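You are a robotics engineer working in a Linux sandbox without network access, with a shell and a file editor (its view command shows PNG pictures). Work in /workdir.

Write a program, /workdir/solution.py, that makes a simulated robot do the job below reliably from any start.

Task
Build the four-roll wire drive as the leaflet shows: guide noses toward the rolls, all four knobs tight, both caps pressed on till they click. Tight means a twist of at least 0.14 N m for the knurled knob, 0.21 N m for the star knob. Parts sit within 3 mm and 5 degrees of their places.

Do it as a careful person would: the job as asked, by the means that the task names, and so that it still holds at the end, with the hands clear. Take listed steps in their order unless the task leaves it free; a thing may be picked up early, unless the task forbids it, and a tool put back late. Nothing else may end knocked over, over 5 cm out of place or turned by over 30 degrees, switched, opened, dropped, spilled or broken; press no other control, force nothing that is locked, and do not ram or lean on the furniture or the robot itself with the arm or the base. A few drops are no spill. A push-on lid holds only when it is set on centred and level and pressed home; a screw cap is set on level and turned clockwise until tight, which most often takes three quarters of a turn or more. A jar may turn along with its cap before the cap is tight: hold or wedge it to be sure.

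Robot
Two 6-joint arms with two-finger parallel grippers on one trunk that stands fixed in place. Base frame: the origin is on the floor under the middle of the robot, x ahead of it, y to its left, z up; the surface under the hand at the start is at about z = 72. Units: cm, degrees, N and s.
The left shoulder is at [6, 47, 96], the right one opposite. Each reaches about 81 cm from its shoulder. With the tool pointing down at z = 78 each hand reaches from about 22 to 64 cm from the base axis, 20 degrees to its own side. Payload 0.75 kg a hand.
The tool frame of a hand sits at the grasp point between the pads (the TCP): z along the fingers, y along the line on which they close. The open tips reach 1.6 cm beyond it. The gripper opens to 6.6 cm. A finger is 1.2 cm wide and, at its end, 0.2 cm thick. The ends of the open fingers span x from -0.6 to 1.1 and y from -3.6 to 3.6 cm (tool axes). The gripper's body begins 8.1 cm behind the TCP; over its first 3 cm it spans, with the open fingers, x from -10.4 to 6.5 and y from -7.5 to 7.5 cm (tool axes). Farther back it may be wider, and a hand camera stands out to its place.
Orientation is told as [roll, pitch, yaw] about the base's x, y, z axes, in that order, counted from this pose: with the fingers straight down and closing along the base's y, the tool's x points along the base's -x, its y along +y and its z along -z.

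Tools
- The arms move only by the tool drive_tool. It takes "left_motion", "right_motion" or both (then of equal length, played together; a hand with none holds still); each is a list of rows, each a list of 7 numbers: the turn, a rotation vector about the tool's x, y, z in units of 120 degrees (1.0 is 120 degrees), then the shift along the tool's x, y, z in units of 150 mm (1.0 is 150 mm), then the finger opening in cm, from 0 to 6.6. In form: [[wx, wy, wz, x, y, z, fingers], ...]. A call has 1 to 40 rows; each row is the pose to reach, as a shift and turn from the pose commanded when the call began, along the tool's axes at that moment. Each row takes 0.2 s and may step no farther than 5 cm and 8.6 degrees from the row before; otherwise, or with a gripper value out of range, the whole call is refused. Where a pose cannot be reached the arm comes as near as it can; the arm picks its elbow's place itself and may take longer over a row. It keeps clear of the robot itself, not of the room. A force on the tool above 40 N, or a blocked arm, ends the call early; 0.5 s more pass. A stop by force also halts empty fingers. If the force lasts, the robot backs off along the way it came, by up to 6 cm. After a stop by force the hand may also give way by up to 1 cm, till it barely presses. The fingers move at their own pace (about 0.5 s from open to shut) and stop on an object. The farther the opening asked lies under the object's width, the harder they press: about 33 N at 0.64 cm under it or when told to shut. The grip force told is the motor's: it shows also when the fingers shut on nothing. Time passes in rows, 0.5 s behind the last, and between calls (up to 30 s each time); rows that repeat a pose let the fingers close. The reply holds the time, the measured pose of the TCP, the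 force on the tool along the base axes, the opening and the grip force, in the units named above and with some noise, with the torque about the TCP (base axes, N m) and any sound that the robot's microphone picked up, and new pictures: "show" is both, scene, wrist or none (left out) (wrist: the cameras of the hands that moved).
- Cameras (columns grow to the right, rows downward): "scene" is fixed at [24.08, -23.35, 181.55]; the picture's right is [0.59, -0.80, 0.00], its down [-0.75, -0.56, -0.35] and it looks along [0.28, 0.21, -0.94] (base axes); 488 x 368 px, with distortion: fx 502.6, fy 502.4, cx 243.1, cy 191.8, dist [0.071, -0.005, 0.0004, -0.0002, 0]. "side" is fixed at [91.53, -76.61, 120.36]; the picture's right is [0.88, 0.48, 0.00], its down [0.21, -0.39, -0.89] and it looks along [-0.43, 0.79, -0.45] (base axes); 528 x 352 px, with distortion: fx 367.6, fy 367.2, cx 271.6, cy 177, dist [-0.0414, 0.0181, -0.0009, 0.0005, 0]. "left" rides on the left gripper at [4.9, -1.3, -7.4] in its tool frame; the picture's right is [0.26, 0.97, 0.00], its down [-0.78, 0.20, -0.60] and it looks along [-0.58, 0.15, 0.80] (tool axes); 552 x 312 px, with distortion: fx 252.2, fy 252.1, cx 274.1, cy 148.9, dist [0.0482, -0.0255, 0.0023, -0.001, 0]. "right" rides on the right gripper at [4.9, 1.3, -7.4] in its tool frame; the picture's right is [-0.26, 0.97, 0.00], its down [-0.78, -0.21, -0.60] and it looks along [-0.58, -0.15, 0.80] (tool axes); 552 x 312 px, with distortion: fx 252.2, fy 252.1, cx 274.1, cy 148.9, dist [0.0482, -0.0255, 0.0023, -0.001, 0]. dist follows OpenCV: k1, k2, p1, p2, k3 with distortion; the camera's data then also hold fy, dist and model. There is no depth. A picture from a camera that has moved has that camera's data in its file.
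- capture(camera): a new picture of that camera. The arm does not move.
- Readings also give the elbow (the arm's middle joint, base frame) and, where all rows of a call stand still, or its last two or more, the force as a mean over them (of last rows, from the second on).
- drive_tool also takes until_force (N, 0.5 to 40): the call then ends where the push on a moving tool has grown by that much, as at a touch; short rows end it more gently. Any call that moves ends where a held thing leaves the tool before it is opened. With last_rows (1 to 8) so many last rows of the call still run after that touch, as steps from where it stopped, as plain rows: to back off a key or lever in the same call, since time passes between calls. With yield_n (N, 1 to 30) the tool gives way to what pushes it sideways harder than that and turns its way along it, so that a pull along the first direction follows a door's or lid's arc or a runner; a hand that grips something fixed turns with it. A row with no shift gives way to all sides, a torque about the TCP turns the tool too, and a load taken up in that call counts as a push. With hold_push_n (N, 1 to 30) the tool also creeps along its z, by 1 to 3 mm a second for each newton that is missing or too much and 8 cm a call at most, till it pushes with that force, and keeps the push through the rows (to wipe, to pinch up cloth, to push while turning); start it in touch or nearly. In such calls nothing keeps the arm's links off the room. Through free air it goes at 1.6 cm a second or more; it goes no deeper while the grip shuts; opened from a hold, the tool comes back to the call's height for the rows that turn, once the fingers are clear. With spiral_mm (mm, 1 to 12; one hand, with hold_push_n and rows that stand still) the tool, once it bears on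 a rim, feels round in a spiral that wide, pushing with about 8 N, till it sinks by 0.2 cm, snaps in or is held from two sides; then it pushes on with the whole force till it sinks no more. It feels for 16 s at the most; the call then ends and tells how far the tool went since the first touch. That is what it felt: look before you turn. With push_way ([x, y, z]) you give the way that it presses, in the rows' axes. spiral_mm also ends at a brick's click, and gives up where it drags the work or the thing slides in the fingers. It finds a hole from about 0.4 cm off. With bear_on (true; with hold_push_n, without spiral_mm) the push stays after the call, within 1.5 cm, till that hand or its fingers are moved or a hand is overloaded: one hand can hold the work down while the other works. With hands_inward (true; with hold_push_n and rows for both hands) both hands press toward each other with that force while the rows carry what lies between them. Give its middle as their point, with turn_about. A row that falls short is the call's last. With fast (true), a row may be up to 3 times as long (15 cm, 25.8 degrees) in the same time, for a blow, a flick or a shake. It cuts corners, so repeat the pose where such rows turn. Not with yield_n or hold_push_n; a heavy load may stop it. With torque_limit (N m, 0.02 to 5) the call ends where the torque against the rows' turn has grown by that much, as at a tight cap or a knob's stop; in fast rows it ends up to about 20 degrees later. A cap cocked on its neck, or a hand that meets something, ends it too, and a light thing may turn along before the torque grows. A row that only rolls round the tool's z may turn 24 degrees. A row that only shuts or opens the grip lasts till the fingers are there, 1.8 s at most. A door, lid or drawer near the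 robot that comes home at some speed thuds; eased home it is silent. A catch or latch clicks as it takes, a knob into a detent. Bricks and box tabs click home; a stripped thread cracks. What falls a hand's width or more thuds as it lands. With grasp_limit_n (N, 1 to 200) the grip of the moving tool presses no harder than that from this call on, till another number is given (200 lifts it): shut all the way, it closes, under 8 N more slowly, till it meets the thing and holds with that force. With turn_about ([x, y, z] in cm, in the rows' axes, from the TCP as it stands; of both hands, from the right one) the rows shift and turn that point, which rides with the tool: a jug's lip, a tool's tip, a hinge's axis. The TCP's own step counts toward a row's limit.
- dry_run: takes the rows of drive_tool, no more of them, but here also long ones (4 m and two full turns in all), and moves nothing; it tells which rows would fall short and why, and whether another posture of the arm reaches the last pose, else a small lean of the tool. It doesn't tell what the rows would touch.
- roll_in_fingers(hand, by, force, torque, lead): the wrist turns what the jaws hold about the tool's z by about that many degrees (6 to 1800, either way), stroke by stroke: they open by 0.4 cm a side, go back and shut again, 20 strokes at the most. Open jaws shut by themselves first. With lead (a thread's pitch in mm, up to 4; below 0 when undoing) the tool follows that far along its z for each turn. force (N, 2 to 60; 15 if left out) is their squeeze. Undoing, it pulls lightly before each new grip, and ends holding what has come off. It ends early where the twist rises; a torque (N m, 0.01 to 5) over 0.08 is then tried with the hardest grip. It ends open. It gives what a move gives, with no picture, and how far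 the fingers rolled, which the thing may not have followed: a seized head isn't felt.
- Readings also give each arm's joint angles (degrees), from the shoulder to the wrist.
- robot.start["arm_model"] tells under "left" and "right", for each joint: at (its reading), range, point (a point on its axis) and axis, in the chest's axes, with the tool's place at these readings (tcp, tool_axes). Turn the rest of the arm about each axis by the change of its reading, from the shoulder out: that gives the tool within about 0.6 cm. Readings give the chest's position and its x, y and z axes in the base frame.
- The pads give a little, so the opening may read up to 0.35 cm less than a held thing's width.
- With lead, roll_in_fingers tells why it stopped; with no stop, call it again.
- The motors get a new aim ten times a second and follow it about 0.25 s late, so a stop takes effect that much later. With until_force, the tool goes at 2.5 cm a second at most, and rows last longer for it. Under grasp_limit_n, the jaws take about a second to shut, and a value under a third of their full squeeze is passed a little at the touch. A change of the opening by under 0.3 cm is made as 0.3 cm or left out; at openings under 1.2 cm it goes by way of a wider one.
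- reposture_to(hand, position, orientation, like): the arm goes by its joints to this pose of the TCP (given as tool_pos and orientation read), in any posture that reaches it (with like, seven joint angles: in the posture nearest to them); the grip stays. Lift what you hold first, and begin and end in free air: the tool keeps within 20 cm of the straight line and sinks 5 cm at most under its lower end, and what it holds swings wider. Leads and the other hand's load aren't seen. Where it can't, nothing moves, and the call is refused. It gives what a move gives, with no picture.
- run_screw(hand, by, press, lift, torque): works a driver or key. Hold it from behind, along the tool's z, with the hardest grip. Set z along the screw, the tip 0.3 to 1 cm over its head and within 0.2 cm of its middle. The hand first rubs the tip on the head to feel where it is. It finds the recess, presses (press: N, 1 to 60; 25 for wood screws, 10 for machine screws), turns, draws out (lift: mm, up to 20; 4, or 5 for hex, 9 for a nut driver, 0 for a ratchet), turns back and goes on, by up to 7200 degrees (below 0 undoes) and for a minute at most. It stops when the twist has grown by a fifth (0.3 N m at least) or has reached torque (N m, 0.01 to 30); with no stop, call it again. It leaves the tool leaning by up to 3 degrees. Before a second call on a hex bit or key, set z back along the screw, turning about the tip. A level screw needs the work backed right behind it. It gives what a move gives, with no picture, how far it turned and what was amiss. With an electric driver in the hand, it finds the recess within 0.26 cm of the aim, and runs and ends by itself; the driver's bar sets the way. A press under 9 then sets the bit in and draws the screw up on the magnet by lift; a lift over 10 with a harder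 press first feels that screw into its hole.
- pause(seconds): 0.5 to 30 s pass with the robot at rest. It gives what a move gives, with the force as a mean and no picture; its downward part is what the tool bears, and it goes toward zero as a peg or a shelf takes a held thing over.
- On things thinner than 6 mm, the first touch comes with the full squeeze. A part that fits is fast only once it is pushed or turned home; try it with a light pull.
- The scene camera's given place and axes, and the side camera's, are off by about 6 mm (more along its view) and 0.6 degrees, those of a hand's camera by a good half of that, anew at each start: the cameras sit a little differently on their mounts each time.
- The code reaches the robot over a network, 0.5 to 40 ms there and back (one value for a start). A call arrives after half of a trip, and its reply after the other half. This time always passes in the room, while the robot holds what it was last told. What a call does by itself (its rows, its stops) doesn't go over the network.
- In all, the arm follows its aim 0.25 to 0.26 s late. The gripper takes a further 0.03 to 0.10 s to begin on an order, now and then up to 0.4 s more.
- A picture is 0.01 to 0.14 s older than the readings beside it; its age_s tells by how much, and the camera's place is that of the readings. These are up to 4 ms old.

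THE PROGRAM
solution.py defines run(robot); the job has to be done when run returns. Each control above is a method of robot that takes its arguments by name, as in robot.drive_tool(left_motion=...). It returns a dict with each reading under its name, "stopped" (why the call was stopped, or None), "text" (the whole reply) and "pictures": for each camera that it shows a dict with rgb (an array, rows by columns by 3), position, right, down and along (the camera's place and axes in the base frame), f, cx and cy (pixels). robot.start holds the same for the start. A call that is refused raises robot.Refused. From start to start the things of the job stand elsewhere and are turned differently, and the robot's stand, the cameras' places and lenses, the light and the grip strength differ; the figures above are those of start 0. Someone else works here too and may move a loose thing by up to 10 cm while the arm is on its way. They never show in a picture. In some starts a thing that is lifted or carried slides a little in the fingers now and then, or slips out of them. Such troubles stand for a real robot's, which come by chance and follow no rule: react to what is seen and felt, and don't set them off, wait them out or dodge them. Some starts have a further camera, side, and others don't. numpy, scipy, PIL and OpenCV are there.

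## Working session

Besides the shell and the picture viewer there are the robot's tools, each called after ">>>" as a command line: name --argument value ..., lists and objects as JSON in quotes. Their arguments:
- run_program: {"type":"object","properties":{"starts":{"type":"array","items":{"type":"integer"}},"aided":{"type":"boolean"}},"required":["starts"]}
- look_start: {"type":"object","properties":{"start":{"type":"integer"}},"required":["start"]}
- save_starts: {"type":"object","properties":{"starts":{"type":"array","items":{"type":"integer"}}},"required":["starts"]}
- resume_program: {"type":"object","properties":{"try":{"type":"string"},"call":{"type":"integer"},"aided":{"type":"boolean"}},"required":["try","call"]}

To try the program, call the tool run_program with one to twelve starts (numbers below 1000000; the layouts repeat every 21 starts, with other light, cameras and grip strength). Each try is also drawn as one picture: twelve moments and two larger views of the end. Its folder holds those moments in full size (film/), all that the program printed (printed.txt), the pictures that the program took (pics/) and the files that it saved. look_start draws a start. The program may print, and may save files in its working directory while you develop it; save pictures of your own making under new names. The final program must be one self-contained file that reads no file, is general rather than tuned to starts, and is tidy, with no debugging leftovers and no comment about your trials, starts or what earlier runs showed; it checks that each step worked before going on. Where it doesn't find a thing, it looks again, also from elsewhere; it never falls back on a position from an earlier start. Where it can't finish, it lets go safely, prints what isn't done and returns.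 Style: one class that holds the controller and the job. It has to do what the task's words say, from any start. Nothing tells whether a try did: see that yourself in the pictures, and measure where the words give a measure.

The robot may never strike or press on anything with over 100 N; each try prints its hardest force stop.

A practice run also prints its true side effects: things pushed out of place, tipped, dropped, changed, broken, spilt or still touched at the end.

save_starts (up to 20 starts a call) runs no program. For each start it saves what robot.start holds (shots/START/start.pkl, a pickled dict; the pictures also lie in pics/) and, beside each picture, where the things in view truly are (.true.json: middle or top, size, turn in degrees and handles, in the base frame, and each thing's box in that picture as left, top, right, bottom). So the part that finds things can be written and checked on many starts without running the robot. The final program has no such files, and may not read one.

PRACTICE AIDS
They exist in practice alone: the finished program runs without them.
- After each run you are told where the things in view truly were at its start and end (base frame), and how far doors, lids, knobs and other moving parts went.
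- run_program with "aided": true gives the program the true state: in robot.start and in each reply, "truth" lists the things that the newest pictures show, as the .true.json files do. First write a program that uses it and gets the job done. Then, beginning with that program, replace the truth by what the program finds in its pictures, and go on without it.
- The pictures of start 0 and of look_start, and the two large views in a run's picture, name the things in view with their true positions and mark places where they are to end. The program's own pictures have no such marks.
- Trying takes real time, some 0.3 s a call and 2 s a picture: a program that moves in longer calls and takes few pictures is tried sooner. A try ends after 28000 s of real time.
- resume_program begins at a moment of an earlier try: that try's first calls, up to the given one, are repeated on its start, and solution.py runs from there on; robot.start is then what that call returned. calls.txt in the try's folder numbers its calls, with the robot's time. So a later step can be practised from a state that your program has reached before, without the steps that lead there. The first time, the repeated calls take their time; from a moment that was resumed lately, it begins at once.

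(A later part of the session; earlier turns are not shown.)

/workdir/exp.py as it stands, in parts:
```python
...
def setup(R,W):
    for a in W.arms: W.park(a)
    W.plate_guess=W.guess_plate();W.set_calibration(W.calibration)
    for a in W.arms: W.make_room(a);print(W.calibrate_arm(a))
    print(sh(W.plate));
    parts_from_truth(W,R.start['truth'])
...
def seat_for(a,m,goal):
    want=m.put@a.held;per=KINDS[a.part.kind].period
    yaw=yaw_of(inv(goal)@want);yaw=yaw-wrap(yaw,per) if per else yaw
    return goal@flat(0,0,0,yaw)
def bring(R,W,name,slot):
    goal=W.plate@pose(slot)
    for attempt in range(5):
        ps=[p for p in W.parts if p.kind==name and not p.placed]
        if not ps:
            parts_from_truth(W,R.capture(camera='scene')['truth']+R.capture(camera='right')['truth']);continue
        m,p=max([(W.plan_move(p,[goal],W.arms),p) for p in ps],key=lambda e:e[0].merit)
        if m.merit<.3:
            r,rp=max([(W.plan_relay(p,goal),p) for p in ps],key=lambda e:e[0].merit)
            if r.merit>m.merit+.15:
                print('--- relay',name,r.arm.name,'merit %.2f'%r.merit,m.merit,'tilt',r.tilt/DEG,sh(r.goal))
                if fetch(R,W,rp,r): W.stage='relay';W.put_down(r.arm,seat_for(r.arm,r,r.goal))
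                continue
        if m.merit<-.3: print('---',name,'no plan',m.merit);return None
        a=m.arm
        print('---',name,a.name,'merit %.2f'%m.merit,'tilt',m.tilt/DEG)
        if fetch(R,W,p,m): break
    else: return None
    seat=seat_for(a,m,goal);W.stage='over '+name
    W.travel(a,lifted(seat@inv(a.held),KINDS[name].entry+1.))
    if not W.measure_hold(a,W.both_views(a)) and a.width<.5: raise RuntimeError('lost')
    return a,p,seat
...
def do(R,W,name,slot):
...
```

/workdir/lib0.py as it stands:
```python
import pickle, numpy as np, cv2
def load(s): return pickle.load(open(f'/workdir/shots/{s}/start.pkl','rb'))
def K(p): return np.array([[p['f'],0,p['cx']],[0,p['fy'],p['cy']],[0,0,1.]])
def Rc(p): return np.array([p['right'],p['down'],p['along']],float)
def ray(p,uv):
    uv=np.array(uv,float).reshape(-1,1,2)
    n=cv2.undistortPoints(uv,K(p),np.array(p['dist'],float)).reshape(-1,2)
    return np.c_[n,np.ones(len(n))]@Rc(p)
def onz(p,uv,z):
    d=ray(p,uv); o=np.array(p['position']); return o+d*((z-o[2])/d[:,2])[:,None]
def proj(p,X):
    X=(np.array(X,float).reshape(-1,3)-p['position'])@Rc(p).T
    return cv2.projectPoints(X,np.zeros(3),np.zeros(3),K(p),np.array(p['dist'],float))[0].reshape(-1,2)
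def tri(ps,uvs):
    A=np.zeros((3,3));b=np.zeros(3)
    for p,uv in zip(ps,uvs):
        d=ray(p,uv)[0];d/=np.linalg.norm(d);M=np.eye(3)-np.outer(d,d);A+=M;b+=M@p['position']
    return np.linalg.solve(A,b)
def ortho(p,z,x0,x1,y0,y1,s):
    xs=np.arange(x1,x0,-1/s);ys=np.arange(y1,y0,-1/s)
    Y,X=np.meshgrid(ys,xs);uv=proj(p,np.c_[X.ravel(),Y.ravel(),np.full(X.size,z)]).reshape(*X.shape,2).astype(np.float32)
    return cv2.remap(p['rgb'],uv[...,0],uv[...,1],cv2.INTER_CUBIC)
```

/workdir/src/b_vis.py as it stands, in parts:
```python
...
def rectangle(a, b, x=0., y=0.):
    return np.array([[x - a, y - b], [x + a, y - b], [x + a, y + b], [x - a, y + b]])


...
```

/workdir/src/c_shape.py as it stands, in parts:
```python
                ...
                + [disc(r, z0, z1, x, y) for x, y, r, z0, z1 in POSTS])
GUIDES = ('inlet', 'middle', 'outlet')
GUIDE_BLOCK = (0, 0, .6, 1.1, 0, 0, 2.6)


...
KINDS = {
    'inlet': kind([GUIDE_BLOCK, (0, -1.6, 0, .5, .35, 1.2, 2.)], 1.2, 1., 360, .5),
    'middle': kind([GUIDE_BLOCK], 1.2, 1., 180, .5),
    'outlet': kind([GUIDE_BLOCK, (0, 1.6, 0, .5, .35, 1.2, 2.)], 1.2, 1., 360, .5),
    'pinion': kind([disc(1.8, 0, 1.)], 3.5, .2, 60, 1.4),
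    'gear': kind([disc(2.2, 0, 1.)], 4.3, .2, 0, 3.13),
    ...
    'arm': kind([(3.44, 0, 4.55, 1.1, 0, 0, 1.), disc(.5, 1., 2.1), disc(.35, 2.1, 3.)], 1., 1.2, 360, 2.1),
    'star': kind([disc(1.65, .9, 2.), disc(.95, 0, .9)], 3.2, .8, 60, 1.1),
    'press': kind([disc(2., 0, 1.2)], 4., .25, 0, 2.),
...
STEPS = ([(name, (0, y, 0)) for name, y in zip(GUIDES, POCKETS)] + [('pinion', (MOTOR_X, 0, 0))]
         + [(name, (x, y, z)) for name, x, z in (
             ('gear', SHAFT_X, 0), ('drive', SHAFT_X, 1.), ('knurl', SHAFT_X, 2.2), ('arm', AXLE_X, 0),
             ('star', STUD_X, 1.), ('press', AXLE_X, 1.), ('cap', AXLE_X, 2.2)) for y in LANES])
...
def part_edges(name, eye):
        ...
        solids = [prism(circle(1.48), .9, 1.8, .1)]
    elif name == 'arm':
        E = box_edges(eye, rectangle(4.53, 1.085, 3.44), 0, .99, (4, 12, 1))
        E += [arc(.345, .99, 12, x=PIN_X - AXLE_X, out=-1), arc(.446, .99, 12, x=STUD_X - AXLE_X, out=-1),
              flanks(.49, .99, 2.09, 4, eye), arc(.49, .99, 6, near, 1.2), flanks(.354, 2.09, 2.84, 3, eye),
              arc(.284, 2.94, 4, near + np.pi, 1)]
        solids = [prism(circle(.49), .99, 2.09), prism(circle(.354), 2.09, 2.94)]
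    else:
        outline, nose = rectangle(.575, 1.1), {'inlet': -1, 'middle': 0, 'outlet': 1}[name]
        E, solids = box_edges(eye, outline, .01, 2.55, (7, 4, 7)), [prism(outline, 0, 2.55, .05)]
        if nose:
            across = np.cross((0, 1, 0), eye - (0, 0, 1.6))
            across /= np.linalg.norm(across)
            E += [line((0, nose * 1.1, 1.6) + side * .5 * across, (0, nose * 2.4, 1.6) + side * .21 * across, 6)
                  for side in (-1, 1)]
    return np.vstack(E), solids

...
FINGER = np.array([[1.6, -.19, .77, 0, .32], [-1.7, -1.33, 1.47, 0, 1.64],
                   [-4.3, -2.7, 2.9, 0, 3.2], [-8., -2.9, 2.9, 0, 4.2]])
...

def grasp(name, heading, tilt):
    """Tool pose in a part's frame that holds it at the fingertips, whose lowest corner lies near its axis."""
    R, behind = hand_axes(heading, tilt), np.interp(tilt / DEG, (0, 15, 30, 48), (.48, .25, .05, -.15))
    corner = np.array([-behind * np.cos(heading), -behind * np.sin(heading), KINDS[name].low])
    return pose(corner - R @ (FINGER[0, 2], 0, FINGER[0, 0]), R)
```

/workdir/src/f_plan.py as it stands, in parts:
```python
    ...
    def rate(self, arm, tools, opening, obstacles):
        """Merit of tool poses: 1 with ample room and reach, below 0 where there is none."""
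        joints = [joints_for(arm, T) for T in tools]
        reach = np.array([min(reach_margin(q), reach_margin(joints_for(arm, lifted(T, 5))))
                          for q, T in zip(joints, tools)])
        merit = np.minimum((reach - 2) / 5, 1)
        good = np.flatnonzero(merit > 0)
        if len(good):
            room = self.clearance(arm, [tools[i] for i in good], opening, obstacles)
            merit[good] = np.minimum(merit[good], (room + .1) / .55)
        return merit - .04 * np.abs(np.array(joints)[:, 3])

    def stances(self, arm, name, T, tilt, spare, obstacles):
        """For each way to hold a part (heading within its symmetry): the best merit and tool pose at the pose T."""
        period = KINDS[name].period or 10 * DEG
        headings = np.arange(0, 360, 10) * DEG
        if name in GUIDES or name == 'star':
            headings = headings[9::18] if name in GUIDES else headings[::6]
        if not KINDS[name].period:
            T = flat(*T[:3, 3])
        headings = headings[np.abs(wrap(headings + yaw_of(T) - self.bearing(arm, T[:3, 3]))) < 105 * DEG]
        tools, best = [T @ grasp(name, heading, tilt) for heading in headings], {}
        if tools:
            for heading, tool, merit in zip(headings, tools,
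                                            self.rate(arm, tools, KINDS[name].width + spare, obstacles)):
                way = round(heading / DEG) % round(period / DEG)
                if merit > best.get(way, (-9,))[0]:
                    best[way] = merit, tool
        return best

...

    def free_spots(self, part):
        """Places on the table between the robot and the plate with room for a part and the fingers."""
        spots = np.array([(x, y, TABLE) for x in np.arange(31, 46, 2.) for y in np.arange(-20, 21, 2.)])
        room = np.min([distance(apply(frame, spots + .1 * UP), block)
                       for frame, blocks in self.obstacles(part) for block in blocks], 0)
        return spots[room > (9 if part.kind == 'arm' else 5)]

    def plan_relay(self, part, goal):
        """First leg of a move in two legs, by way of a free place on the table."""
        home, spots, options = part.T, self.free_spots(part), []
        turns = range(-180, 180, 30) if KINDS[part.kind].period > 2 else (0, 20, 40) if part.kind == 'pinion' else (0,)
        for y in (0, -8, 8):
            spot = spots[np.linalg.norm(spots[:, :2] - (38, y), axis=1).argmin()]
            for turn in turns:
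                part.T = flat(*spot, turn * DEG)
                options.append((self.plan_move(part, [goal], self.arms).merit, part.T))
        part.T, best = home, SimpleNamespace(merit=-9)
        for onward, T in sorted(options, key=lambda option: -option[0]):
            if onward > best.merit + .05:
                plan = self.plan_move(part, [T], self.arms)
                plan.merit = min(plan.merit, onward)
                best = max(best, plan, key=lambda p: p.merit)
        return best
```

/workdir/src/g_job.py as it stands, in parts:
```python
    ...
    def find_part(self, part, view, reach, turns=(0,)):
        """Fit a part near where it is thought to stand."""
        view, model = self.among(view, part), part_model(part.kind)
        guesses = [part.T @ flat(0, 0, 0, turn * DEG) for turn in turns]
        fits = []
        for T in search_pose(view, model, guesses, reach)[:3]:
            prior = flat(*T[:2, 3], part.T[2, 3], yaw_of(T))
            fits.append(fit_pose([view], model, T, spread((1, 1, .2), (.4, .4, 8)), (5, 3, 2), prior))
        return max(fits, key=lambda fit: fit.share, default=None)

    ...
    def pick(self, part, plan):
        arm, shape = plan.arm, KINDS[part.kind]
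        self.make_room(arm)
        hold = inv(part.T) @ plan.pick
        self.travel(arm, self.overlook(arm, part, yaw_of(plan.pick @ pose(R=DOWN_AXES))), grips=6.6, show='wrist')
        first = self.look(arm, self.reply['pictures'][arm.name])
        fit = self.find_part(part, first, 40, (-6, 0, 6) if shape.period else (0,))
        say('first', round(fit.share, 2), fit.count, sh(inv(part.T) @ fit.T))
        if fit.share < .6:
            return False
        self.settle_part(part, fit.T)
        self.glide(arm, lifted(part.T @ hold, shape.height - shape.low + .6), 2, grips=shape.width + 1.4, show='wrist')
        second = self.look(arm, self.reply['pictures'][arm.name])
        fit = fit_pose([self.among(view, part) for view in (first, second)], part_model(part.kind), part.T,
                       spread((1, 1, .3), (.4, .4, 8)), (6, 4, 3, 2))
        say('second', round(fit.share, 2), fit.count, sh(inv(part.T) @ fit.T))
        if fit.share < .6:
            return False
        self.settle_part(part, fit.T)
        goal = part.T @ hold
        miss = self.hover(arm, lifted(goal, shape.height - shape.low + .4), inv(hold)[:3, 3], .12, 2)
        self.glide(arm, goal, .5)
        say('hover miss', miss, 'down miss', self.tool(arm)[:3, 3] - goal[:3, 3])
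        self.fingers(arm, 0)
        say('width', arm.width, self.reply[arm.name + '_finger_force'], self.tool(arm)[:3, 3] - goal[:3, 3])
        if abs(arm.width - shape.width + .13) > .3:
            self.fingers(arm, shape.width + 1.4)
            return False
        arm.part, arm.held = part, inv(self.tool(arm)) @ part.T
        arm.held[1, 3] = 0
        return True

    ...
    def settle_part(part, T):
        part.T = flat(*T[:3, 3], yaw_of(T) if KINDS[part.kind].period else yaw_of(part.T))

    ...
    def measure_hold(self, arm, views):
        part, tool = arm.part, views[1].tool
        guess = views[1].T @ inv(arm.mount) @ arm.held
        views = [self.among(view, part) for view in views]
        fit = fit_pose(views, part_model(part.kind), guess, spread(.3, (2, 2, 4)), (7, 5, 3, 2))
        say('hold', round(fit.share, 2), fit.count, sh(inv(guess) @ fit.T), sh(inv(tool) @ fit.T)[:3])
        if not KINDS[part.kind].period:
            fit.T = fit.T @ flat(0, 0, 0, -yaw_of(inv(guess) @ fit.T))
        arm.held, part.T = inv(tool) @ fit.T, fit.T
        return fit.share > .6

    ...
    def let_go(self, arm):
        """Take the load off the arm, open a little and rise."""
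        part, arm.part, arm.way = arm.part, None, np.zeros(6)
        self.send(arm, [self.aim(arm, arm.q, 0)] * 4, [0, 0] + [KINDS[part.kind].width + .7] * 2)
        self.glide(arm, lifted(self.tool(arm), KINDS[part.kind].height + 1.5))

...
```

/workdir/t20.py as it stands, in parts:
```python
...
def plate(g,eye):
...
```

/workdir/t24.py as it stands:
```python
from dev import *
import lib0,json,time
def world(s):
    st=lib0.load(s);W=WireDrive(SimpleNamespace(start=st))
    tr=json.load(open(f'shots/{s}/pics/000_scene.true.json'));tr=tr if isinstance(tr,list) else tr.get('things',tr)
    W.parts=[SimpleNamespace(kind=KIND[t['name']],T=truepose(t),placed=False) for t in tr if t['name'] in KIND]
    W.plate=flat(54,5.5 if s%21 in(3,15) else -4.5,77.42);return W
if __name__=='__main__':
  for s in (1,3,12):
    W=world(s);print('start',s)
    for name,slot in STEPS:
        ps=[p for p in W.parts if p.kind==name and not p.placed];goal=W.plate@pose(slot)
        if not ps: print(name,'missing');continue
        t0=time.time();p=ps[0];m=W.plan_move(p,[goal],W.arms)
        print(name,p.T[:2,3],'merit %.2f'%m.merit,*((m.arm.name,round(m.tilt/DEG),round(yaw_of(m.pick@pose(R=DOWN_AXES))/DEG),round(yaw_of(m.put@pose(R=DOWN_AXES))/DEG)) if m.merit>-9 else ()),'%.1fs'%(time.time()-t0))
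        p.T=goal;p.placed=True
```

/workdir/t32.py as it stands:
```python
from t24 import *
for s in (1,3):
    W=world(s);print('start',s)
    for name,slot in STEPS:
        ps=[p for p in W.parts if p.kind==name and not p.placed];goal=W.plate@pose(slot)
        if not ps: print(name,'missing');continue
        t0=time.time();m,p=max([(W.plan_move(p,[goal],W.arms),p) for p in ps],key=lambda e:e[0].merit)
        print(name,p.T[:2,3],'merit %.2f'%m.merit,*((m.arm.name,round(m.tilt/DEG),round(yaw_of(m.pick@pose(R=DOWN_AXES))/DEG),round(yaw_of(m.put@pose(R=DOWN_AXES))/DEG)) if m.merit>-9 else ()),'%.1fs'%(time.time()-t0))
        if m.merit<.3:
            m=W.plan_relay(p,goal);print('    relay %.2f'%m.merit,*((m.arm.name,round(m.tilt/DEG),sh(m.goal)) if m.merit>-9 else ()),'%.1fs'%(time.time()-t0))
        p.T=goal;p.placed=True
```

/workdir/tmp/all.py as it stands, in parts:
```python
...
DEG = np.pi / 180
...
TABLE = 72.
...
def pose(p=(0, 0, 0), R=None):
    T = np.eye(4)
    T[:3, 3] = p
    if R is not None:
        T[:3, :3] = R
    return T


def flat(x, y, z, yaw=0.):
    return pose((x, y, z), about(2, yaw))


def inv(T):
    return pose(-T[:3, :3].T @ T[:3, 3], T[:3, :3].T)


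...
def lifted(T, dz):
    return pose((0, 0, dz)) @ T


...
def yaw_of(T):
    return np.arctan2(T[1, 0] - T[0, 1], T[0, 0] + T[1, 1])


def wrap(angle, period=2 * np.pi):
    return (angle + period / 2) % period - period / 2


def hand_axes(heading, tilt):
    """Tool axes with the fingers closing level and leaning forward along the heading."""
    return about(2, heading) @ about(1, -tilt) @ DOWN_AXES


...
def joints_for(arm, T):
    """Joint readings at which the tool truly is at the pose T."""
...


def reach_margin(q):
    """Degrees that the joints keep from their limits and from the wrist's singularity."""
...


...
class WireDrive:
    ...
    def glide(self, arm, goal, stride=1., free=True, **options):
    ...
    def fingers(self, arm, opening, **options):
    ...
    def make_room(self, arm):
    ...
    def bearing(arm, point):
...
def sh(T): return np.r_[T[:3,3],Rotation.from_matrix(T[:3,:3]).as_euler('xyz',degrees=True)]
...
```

```bash
cd /workdir && python - <<'EOF'
s=open('src/c_shape.py').read()
old=s[s.index("def grasp("):]
s=s.replace(old,'''def grasp(name, heading, tilt):
    """Tool pose in a part's frame that holds it at the fingertips, whose lowest corner lies near its axis,
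    and the width between the pads. A guide may also be taken from end to end."""
    R, behind = hand_axes(heading, tilt), np.interp(tilt / DEG, (0, 15, 30, 48), (.48, .25, .05, -.15))
    corner = np.array([-behind * np.cos(heading), -behind * np.sin(heading), KINDS[name].low])
    width = KINDS[name].width
    if name in GUIDES and abs(np.cos(heading)) > .7:
        corner[1] += .65 * NOSE[name]
        width = 2.2 + 1.3 * abs(NOSE[name])
    return pose(corner - R @ (FINGER[0, 2], 0, FINGER[0, 0]), R), width
''')
s=s.replace("GUIDES = ('inlet', 'middle', 'outlet')\n","GUIDES = ('inlet', 'middle', 'outlet')\nNOSE = {'inlet': -1, 'middle': 0, 'outlet': 1}\n")
s=s.replace("rectangle(.575, 1.1), {'inlet': -1, 'middle': 0, 'outlet': 1}[name]","rectangle(.575, 1.1), NOSE[name]")
open('src/c_shape.py','w').write(s)
s=open('src/f_plan.py').read()
old=s[s.index("    def stances("):s.index("    def free_spots(")]
s=s.replace(old,'''    def stances(self, arm, name, T, tilt, spare, obstacles, any_turn):
        """For each way to hold a part that stands at T: the best merit, the tool pose and the grip's width."""
        period = 10 if any_turn else round(KINDS[name].period / DEG)
        pitch = 90 if name in GUIDES else 60 if name == 'star' and not any_turn else 10
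        T, best = flat(*T[:3, 3]) if any_turn else T, {}
        holds = [(heading % period, *grasp(name, heading * DEG, tilt)) for heading in range(0, 360, pitch)
                 if abs(wrap(heading * DEG + yaw_of(T) - self.bearing(arm, T[:3, 3]))) < 105 * DEG]
        for width in {hold[2] for hold in holds}:
            ways, tools = zip(*[(way, T @ hold) for way, hold, its_width in holds if its_width == width])
            merits = self.rate(arm, tools, width + spare, obstacles) - .3 * (width != KINDS[name].width)
            for way, tool, merit in zip(ways, tools, merits):
                if merit > best.get(way, (-9,))[0]:
                    best[way] = merit, tool, width
        return best

    def plan_move(self, part, goal, exact=True):
        """The best arm and grasp for one pick and place; the goal's turn counts only where it is to be exact."""
        obstacles, best, name = self.obstacles(part), SimpleNamespace(merit=-9), part.kind
        round_part = not KINDS[name].period
        for arm in self.arms:
            for tilt in np.arange(0, 49, 6) * DEG:
                picks = self.stances(arm, name, part.T, tilt, .8, obstacles, round_part)
                if max([pick[0] for pick in picks.values()], default=-9) <= max(best.merit, 0):
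                    continue
                puts = self.stances(arm, name, goal, tilt, .5, obstacles, round_part or not exact)
                for way in picks.keys() & puts.keys():
                    merits = picks[way][0], puts[way][0]
                    merit = min(merits) + .1 * max(merits) - .25 * abs(tilt - 12 * DEG)
                    if merit > best.merit:
                        best = SimpleNamespace(merit=merit, part=part, arm=arm, tilt=tilt, goal=goal,
                                               pick=picks[way][1], put=puts[way][1], width=picks[way][2])
        return best

''')
s=s.replace("self.plan_move(part, [goal], self.arms)","self.plan_move(part, goal, part.kind != 'star')").replace("self.plan_move(part, [T], self.arms)","self.plan_move(part, T)")
s=s.replace("(0, 20, 40) if part.kind == 'pinion' else (0,)","(0, 20, 40) if KINDS[part.kind].period else (0,)")
open('src/f_plan.py','w').write(s)
s=open('src/g_job.py').read()
s=s.replace("grips=shape.width + 1.4","grips=plan.width + 1.4").replace("abs(arm.width - shape.width + .13)","abs(arm.width - plan.width + .13)").replace("self.fingers(arm, shape.width + 1.4)","self.fingers(arm, plan.width + 1.4)")
s=s.replace("        arm.held[1, 3] = 0\n","        arm.held[1, 3] = inv(hold)[1, 3]\n")
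s=s.replace("[KINDS[part.kind].width + .7] * 2","[arm.width + .85] * 2")
open('src/g_job.py','w').write(s)
s=open('exp.py').read()
s=s.replace("W.plan_move(p,[goal],W.arms)","W.plan_move(p,goal,name!='star')").replace("per=KINDS[a.part.kind].period\n","per=KINDS[a.part.kind].period*(a.part.kind!='star' or goal[2,3]<73)\n")
open('exp.py','w').write(s)
s=open('t32.py').read()
s=s.replace("W.plan_move(p,[goal],W.arms)","W.plan_move(p,goal,name!='star')")
open('t32.py','w').write(s)
EOF
cat > t33.py <<'EOF'
from t24 import *
for s in range(21):
    W=world(s);out=[]
    for name,slot in STEPS:
        ps=[p for p in W.parts if p.kind==name and not p.placed];goal=W.plate@pose(slot)
        if not ps: continue
        m,p=max([(W.plan_move(p,goal,name!='star'),p) for p in ps],key=lambda e:e[0].merit);tag=''
        if m.merit<.3:
            r,rp=max([(W.plan_relay(p,goal),p) for p in ps],key=lambda e:e[0].merit)
            if r.merit>m.merit+.15: m,p,tag=r,rp,'R'
        out.append('%s%s %.1f'%(name[:3],tag,m.merit)+('!!'+str(p.T[:2,3]) if m.merit<.2 else ''))
        p.T=goal;p.placed=True
    print(s,' '.join(out))
EOF
python t33.py
```

```text
0 inl 0.6 midR 1.0 outR 1.1 pin 1.0 gea 0.6 geaR 1.1 dri 1.0 dri 0.3 knu 1.0 knu 0.9 arm 0.8 arm 1.1 staR 0.6 pre 0.7 pre 1.1 cap 1.0
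1 inl 1.0 midR 1.0 outR 0.7 pin 1.0 gea 0.6 geaR 1.0 dri 1.0 dri 0.4 knu 1.0 knu 0.9 arm 0.8 arm 1.0 sta 0.6 pre 0.7 pre 1.1 cap 1.0
2 inl 1.0 midR 1.0 outR 1.1 pin 1.1 gea 0.6 geaR 1.1 dri 1.0 dri 0.6 knu 1.0 knu 0.9 arm 0.8 arm 1.0 sta 0.6 pre 0.7 pre 1.1 cap 1.0
3 inl 0.8 mid 0.9 outR 0.6 pin 1.1 gea 1.1 gea 1.0 dri 1.1 dri 1.0 knu 1.1 knu 1.1 armR 1.1 arm 0.3 staR 1.0 pre 1.0 preR 0.7 capR 1.1
4 inlR 0.8 midR 1.0 outR 1.0 pin 1.0 gea 0.6 geaR 1.1 dri 1.0 dri 0.4 knu 1.0 knu 0.9 arm 0.8 arm 1.1 sta 0.6 pre 0.7 pre 1.1 cap 1.0
5 inl 0.6 midR 1.0 outR 0.8 pin 1.1 gea 0.6 geaR 0.9 dri 1.0 dri 0.4 knu 1.0 knu 0.9 arm 0.8 arm 1.0 sta 0.6 pre 0.7 pre 1.1 cap 1.0
6 inl 1.0 midR 1.0 outR 0.7 pin 1.0 gea 0.6 geaR 1.0 dri 1.0 dri 0.4 knu 1.0 knu 0.9 arm 0.8 arm 1.1 staR 0.6 pre 0.7 pre 1.1 cap 1.0
7 inl 0.8 midR 1.0 outR 0.7 pin 1.0 gea 0.6 geaR 1.1 dri 1.0 dri 0.4 knu 1.0 knu 0.9 arm 0.8 arm 1.1 sta 0.6 pre 0.7 pre 1.1 cap 1.0
8 inl 1.0 midR 0.6 outR 0.7 pin 1.0 gea 1.0 geaR 1.0 dri 1.0 dri 0.4 knu 1.0 knu 0.7 arm 0.8 arm 1.1 sta 0.6 pre 0.7 pre 1.1 cap 1.0
9 inl 1.0 midR 1.0 outR 1.0 pin 1.0 gea 0.6 geaR 1.0 dri 1.0 dri 0.4 knu 1.0 knu 0.9 arm 0.8 arm 1.0 staR 0.6 pre 0.7 pre 1.1 cap 1.0
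10 inl 1.0 midR 1.0 outR 0.7 pin 1.0 gea 0.6 geaR 1.0 dri 1.0 dri 0.4 knu 1.0 knu 0.9 arm 0.8 arm 1.0 sta 0.6 pre 0.7 pre 1.1 cap 1.0
11 inl 1.0 midR 1.0 outR 1.1 pin 1.0 gea 0.6 geaR 1.1 dri 1.0 dri 0.4 knu 1.0 knu 0.9 arm 0.8 arm 1.1 staR 0.6 pre 0.7 pre 1.1 cap 1.0
12 inl 1.0 midR 1.0 outR 0.1!![68.63 21.94] pin 1.0 gea 0.6 geaR 1.1 dri 1.0 dri 0.4 knu 1.0 knu 0.9 arm 0.8 arm 1.1 sta 0.6 pre 0.7 pre 1.1 cap 1.0
13 inlR 0.7 midR 0.6 outR 1.0 pin 1.0 gea 0.6 geaR 1.1 dri 1.0 dri 0.4 knu 1.0 knu 0.9 arm 0.8 arm 1.0 sta 0.6 pre 0.7 pre 1.1 cap 1.0
14 inlR 0.8 midR 1.0 out -9.0!![73.49 28.66] pin 1.1 gea 0.6 geaR 1.0 dri 1.0 dri 0.4 knu 1.0 knu 0.9 arm 0.8 arm 1.1 staR 0.6 pre 0.7 pre 1.1 cap 1.0
15 inl 1.0 mid 1.0 outR 1.0 pin 1.1 gea 1.1 gea 1.0 dri 1.1 dri 1.0 knu 1.1 knu 1.1 arm 0.4 arm 0.3 staR 1.0 preR 1.0 preR 0.7 capR 1.0
16 inl 1.0 midR 1.0 outR 0.7 pin 1.0 gea 0.6 geaR 1.0 dri 1.0 dri 0.4 knu 1.0 knu 0.9 arm 0.8 arm 1.1 sta 0.6 pre 0.7 pre 1.1 cap 1.0
17 inl 1.0 midR 1.0 outR 1.1 pin 1.0 gea 1.0 geaR 1.0 dri 1.0 dri 0.4 knu 1.0 knu 0.9 arm 0.8 arm 1.0 sta 0.6 pre 0.7 pre 1.1 cap 1.0
18 inl 1.0 midR 1.0 outR 1.1 pin 1.1 gea 0.6 geaR 1.0 dri 1.0 dri 0.4 knu 1.0 knu 0.9 arm 0.8 arm 1.1 sta -9.0!![ 71.10 -19.30] pre 0.7 pre 1.1 cap 1.0
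19 inl 1.0 midR 1.0 out -9.0!![68.69 17.18] pin 1.0 gea 0.6 geaR 1.0 dri 1.0 dri 0.4 knu 1.0 knu 0.9 arm 0.8 arm 1.0 sta 0.6 pre 0.7 pre 1.1 cap 1.0
20 inl 1.0 midR 1.0 outR 1.0 pin 1.1 gea 0.6 gea 0.6 dri 1.0 dri 1.0 knu 1.0 knu 0.9 arm 0.8 arm 1.1 staR 0.6 pre 0.7 pre 1.1 cap 1.0
```

```bash
cd /workdir && cat > t34.py <<'EOF'
from t24 import *
for s,name in ((12,'outlet'),(14,'outlet'),(19,'outlet'),(18,'star'),(3,'outlet')):
    W=world(s);p=max([p for p in W.parts if p.kind==name],key=lambda p:p.T[0,3]);a=W.left if p.T[1,3]>0 else W.right
    print(s,name,sh(p.T),'bearing',W.bearing(a,p.T[:3,3])/DEG,'dist',np.linalg.norm(p.T[:2,3]-a.shoulder[:2]))
    for h in ((0,-90) if name!='star' else (0,60)):
        print('  heading',h,[ '%d: %.1f'%(t,reach_margin(joints_for(a,p.T@grasp(name,h*DEG,t*DEG)[0]))) for t in range(24,73,6)])
    T=p.T@grasp(name,0,48*DEG)[0];print(joints_for(a,T)/DEG)
print(W.left.links,W.left.shoulder)
EOF
python t34.py
```

```text
12 outlet [68.63 21.94 72.00  0.00  0.00 31.00] bearing -21.788198540867633 dist 67.45349750653786
  heading 0 ['24: -12.2', '30: -13.2', '36: -13.0', '42: -7.1', '48: -5.9', '54: -6.0', '60: -7.2', '66: -9.2', '72: -12.0']
  heading -90 ['24: -12.3', '30: -4.1', '36: 0.3', '42: 2.4', '48: 3.2', '54: 3.1', '60: 2.2', '66: 0.6', '72: -1.6']
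[-33.40  -3.59  22.86  51.89  58.40 -88.15]
14 outlet [73.49 28.66 72.00  0.00  0.00  8.00] bearing -15.195418714481344 dist 69.9459509273645
  heading 0 ['24: -12.2', '30: -11.6', '36: -1.4', '42: 2.0', '48: 3.6', '54: 4.1', '60: 3.6', '66: 2.4', '72: 0.4']
  heading -90 ['24: -12.0', '30: -12.9', '36: -13.9', '42: -15.1', '48: -16.5', '54: -18.0', '60: -19.6', '66: -21.3', '72: -23.1']
[-20.80 -13.07  42.87  54.33  26.15 -71.55]
19 outlet [68.69 17.18 72.00  0.00  0.00 17.00] bearing -25.45174993903629 dist 69.43929863053698
  heading 0 ['24: -12.2', '30: -13.1', '36: -14.3', '42: -6.9', '48: -4.5', '54: -3.9', '60: -4.4', '66: -5.9', '72: -8.1']
  heading -90 ['24: -12.2', '30: -13.1', '36: -14.2', '42: -15.5', '48: -17.1', '54: -12.2', '60: -11.9', '66: -13.3', '72: -15.9']
[-35.19  -4.97  25.77  51.70  48.43 -80.80]
18 star [ 71.10 -19.30  72.00   0.00   0.00 -27.00] bearing 23.067790598329896 dist 70.74677731176169
  heading 0 ['24: -12.3', '30: -13.2', '36: -14.3', '42: -15.6', '48: -17.0', '54: -18.7', '60: -20.5', '66: -22.3', '72: -24.3']
  heading 60 ['24: -12.4', '30: -13.4', '36: -2.3', '42: 1.7', '48: 1.7', '54: -0.7', '60: 1.1', '66: 1.3', '72: -0.7']
[ 34.02   7.53   0.00 -46.54  63.60  75.52]
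3 outlet [72.95 35.75 72.00  0.00  0.00  4.00] bearing -9.539365661662359 dist 67.87390401546054
  heading 0 ['24: -3.4', '30: 3.3', '36: 6.8', '42: 4.0', '48: 0.9', '54: 1.2', '60: 4.2', '66: 1.7', '72: 0.1']
  heading -90 ['24: -12.1', '30: -12.9', '36: -13.9', '42: -15.1', '48: -16.4', '54: -17.8', '60: -19.4', '66: -21.1', '72: -22.8']
[-12.76 -19.17  56.12  63.45  13.86 -74.16]
(0, np.float64(30.590536118218), np.float64(29.9930541959301), 0, 0, np.float64(19.974831663871413)) [ 6.01 47.00 95.99]
```

```bash
cd /workdir && python - <<'EOF'
s=open('src/f_plan.py').read()
old=s[s.index("    def stances("):s.index("    def free_spots(")]
s=s.replace(old,'''    def stances(self, arm, name, T, tilt, spare, obstacles, skews=(0,)):
        """For each way to hold a part that stands at T: the best merit, the tool pose and the grip's width."""
        period, best = round(KINDS[name].period / DEG) or 10, {}
        T = T if KINDS[name].period else flat(*T[:3, 3])
        for skew in skews:
            frame = T @ flat(0, 0, 0, skew * DEG)
            holds = [(heading % period, *grasp(name, heading * DEG, tilt))
                     for heading in range(0, 360, 90 if name in GUIDES else 10)
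                     if abs(wrap(heading * DEG + yaw_of(frame) - self.bearing(arm, T[:3, 3]))) < 105 * DEG]
            for width in {hold[2] for hold in holds}:
                ways, tools = zip(*[(way, frame @ hold) for way, hold, its_width in holds if its_width == width])
                merits = self.rate(arm, tools, width + spare + .04 * abs(skew), obstacles)
                for way, tool, merit in zip(ways, tools, merits - .2 * (width != KINDS[name].width) - .015 * abs(skew)):
                    if merit > best.get(way, (-9,))[0]:
                        best[way] = merit, tool, width, skew
        return best

    def plan_move(self, part, goal):
        """The best arm and grasp for one pick and place. On the way to the table a guide may be taken askew."""
        obstacles, best, name = self.obstacles(part), SimpleNamespace(merit=-9), part.kind
        skews = (0, -12, 12, -24, 24) if name in GUIDES and goal[2, 3] < TABLE + 1 else (0,)
        for arm in self.arms:
            for tilt in np.arange(0, 55, 6) * DEG:
                puts = self.stances(arm, name, goal, tilt, .5, obstacles)
                if max([put[0] for put in puts.values()], default=-9) + .1 <= max(best.merit, -.5):
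                    continue
                picks = self.stances(arm, name, part.T, tilt, .8, obstacles, skews)
                for way in picks.keys() & puts.keys():
                    merits = picks[way][0], puts[way][0]
                    merit = min(merits) + .1 * max(merits) - .25 * abs(tilt - 12 * DEG)
                    if merit > best.merit:
                        _, tool, width, skew = picks[way]
                        best = SimpleNamespace(merit=merit, part=part, arm=arm, tilt=tilt, goal=goal, pick=tool,
                                               put=puts[way][1], width=width, skew=skew * DEG)
        return best

''')
s=s.replace("self.plan_move(part, goal, part.kind != 'star')","self.plan_move(part, goal)")
s=s.replace("good = np.flatnonzero(merit > 0)","good = np.flatnonzero(merit > -.5)")
open('src/f_plan.py','w').write(s)
s=open('src/c_shape.py').read()
s=s.replace("3.2, .8, 60,","3.2, .8, 0,")
open('src/c_shape.py','w').write(s)
s=open('exp.py').read()
s=s.replace("W.plan_move(p,goal,name!='star')","W.plan_move(p,goal)").replace("*(a.part.kind!='star' or goal[2,3]<73)","")
open('exp.py','w').write(s)
for f in('t32.py','t33.py'):
    s=open(f).read().replace(",name!='star')",")");open(f,'w').write(s)
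s=open('src/g_job.py').read()
s=s.replace("grips=plan.width + 1.4","grips=opening").replace("self.fingers(arm, plan.width + 1.4)","self.fingers(arm, opening)")
s=s.replace("        hold = inv(part.T) @ plan.pick\n","        hold, opening = inv(part.T) @ plan.pick, plan.width + 1.4 + 2.2 * abs(plan.skew)\n")
s=s.replace("if abs(arm.width - plan.width + .13) > .3:","if not -.45 < arm.width - plan.width < .25 + 2.2 * abs(plan.skew):")
s=s.replace("(-6, 0, 6) if shape.period else (0,))","range(-30, 31, 6) if shape.period or part.kind == 'star' else (0,))")
s=s.replace("yaw_of(T) if KINDS[part.kind].period else yaw_of(part.T))","yaw_of(T))")
s=s.replace('''        self.settle_part(part, fit.T)
        self.glide(arm, lifted(part.T @ hold,''','''        self.settle_part(part, fit.T)
        if not shape.period:
            hold = inv(part.T) @ pose(part.T[:3, 3] - start) @ plan.pick
        self.glide(arm, lifted(part.T @ hold,''')
s=s.replace('''        self.settle_part(part, fit.T)
        goal = part.T @ hold
''','''        self.settle_part(part, fit.T)
        if not shape.period:
            hold = inv(part.T) @ pose(part.T[:3, 3] - start) @ plan.pick
        goal = part.T @ hold
''')
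s=s.replace("        self.make_room(arm)\n        hold,","        self.make_room(arm)\n        start = part.T[:3, 3].copy()\n        hold,")
s=s.replace('''        if not KINDS[part.kind].period:
            fit.T = fit.T @ flat(0, 0, 0, -yaw_of(inv(guess) @ fit.T))
''','')
open('src/g_job.py','w').write(s)
EOF
python t33.py | grep -E '!!|^(12|14|18|19) '; cat exp.py > exp2.py; cat >> exp2.py <<'EOF'
def experiment(R,W):
    setup(R,W)
    for name,slot in STEPS[:9]:
        if not do(R,W,name,slot): break
EOF
python mk.py exp2.py
```

```text
12 inl 1.0 midR 1.0 outR 0.7 pin 1.0 gea 0.6 geaR 1.1 dri 1.0 dri 0.4 knu 1.0 knu 0.9 arm 0.8 arm 1.1 sta 0.6 pre 0.7 pre 1.1 cap 1.0
14 inl 0.4 midR 1.0 outR 0.1!![73.49 28.66] pin 1.1 gea 0.6 geaR 1.1 dri 1.0 dri 0.4 knu 1.0 knu 0.9 arm 0.8 arm 1.1 sta 0.6 pre 0.7 pre 1.1 cap 1.0
18 inl 1.0 midR 1.0 outR 1.1 pin 1.1 gea 0.6 geaR 1.1 dri 1.0 dri 0.4 knu 1.0 knu 0.9 arm 0.8 arm 1.1 sta -0.1!![ 71.10 -19.30] pre 0.7 pre 1.1 cap 1.0
19 inl 1.0 midR 1.0 outR -0.1!![68.69 17.18] pin 1.0 gea 0.6 geaR 1.1 dri 1.0 dri 0.4 knu 1.0 knu 0.9 arm 0.8 arm 1.0 sta 0.6 pre 0.7 pre 1.1 cap 1.0
```

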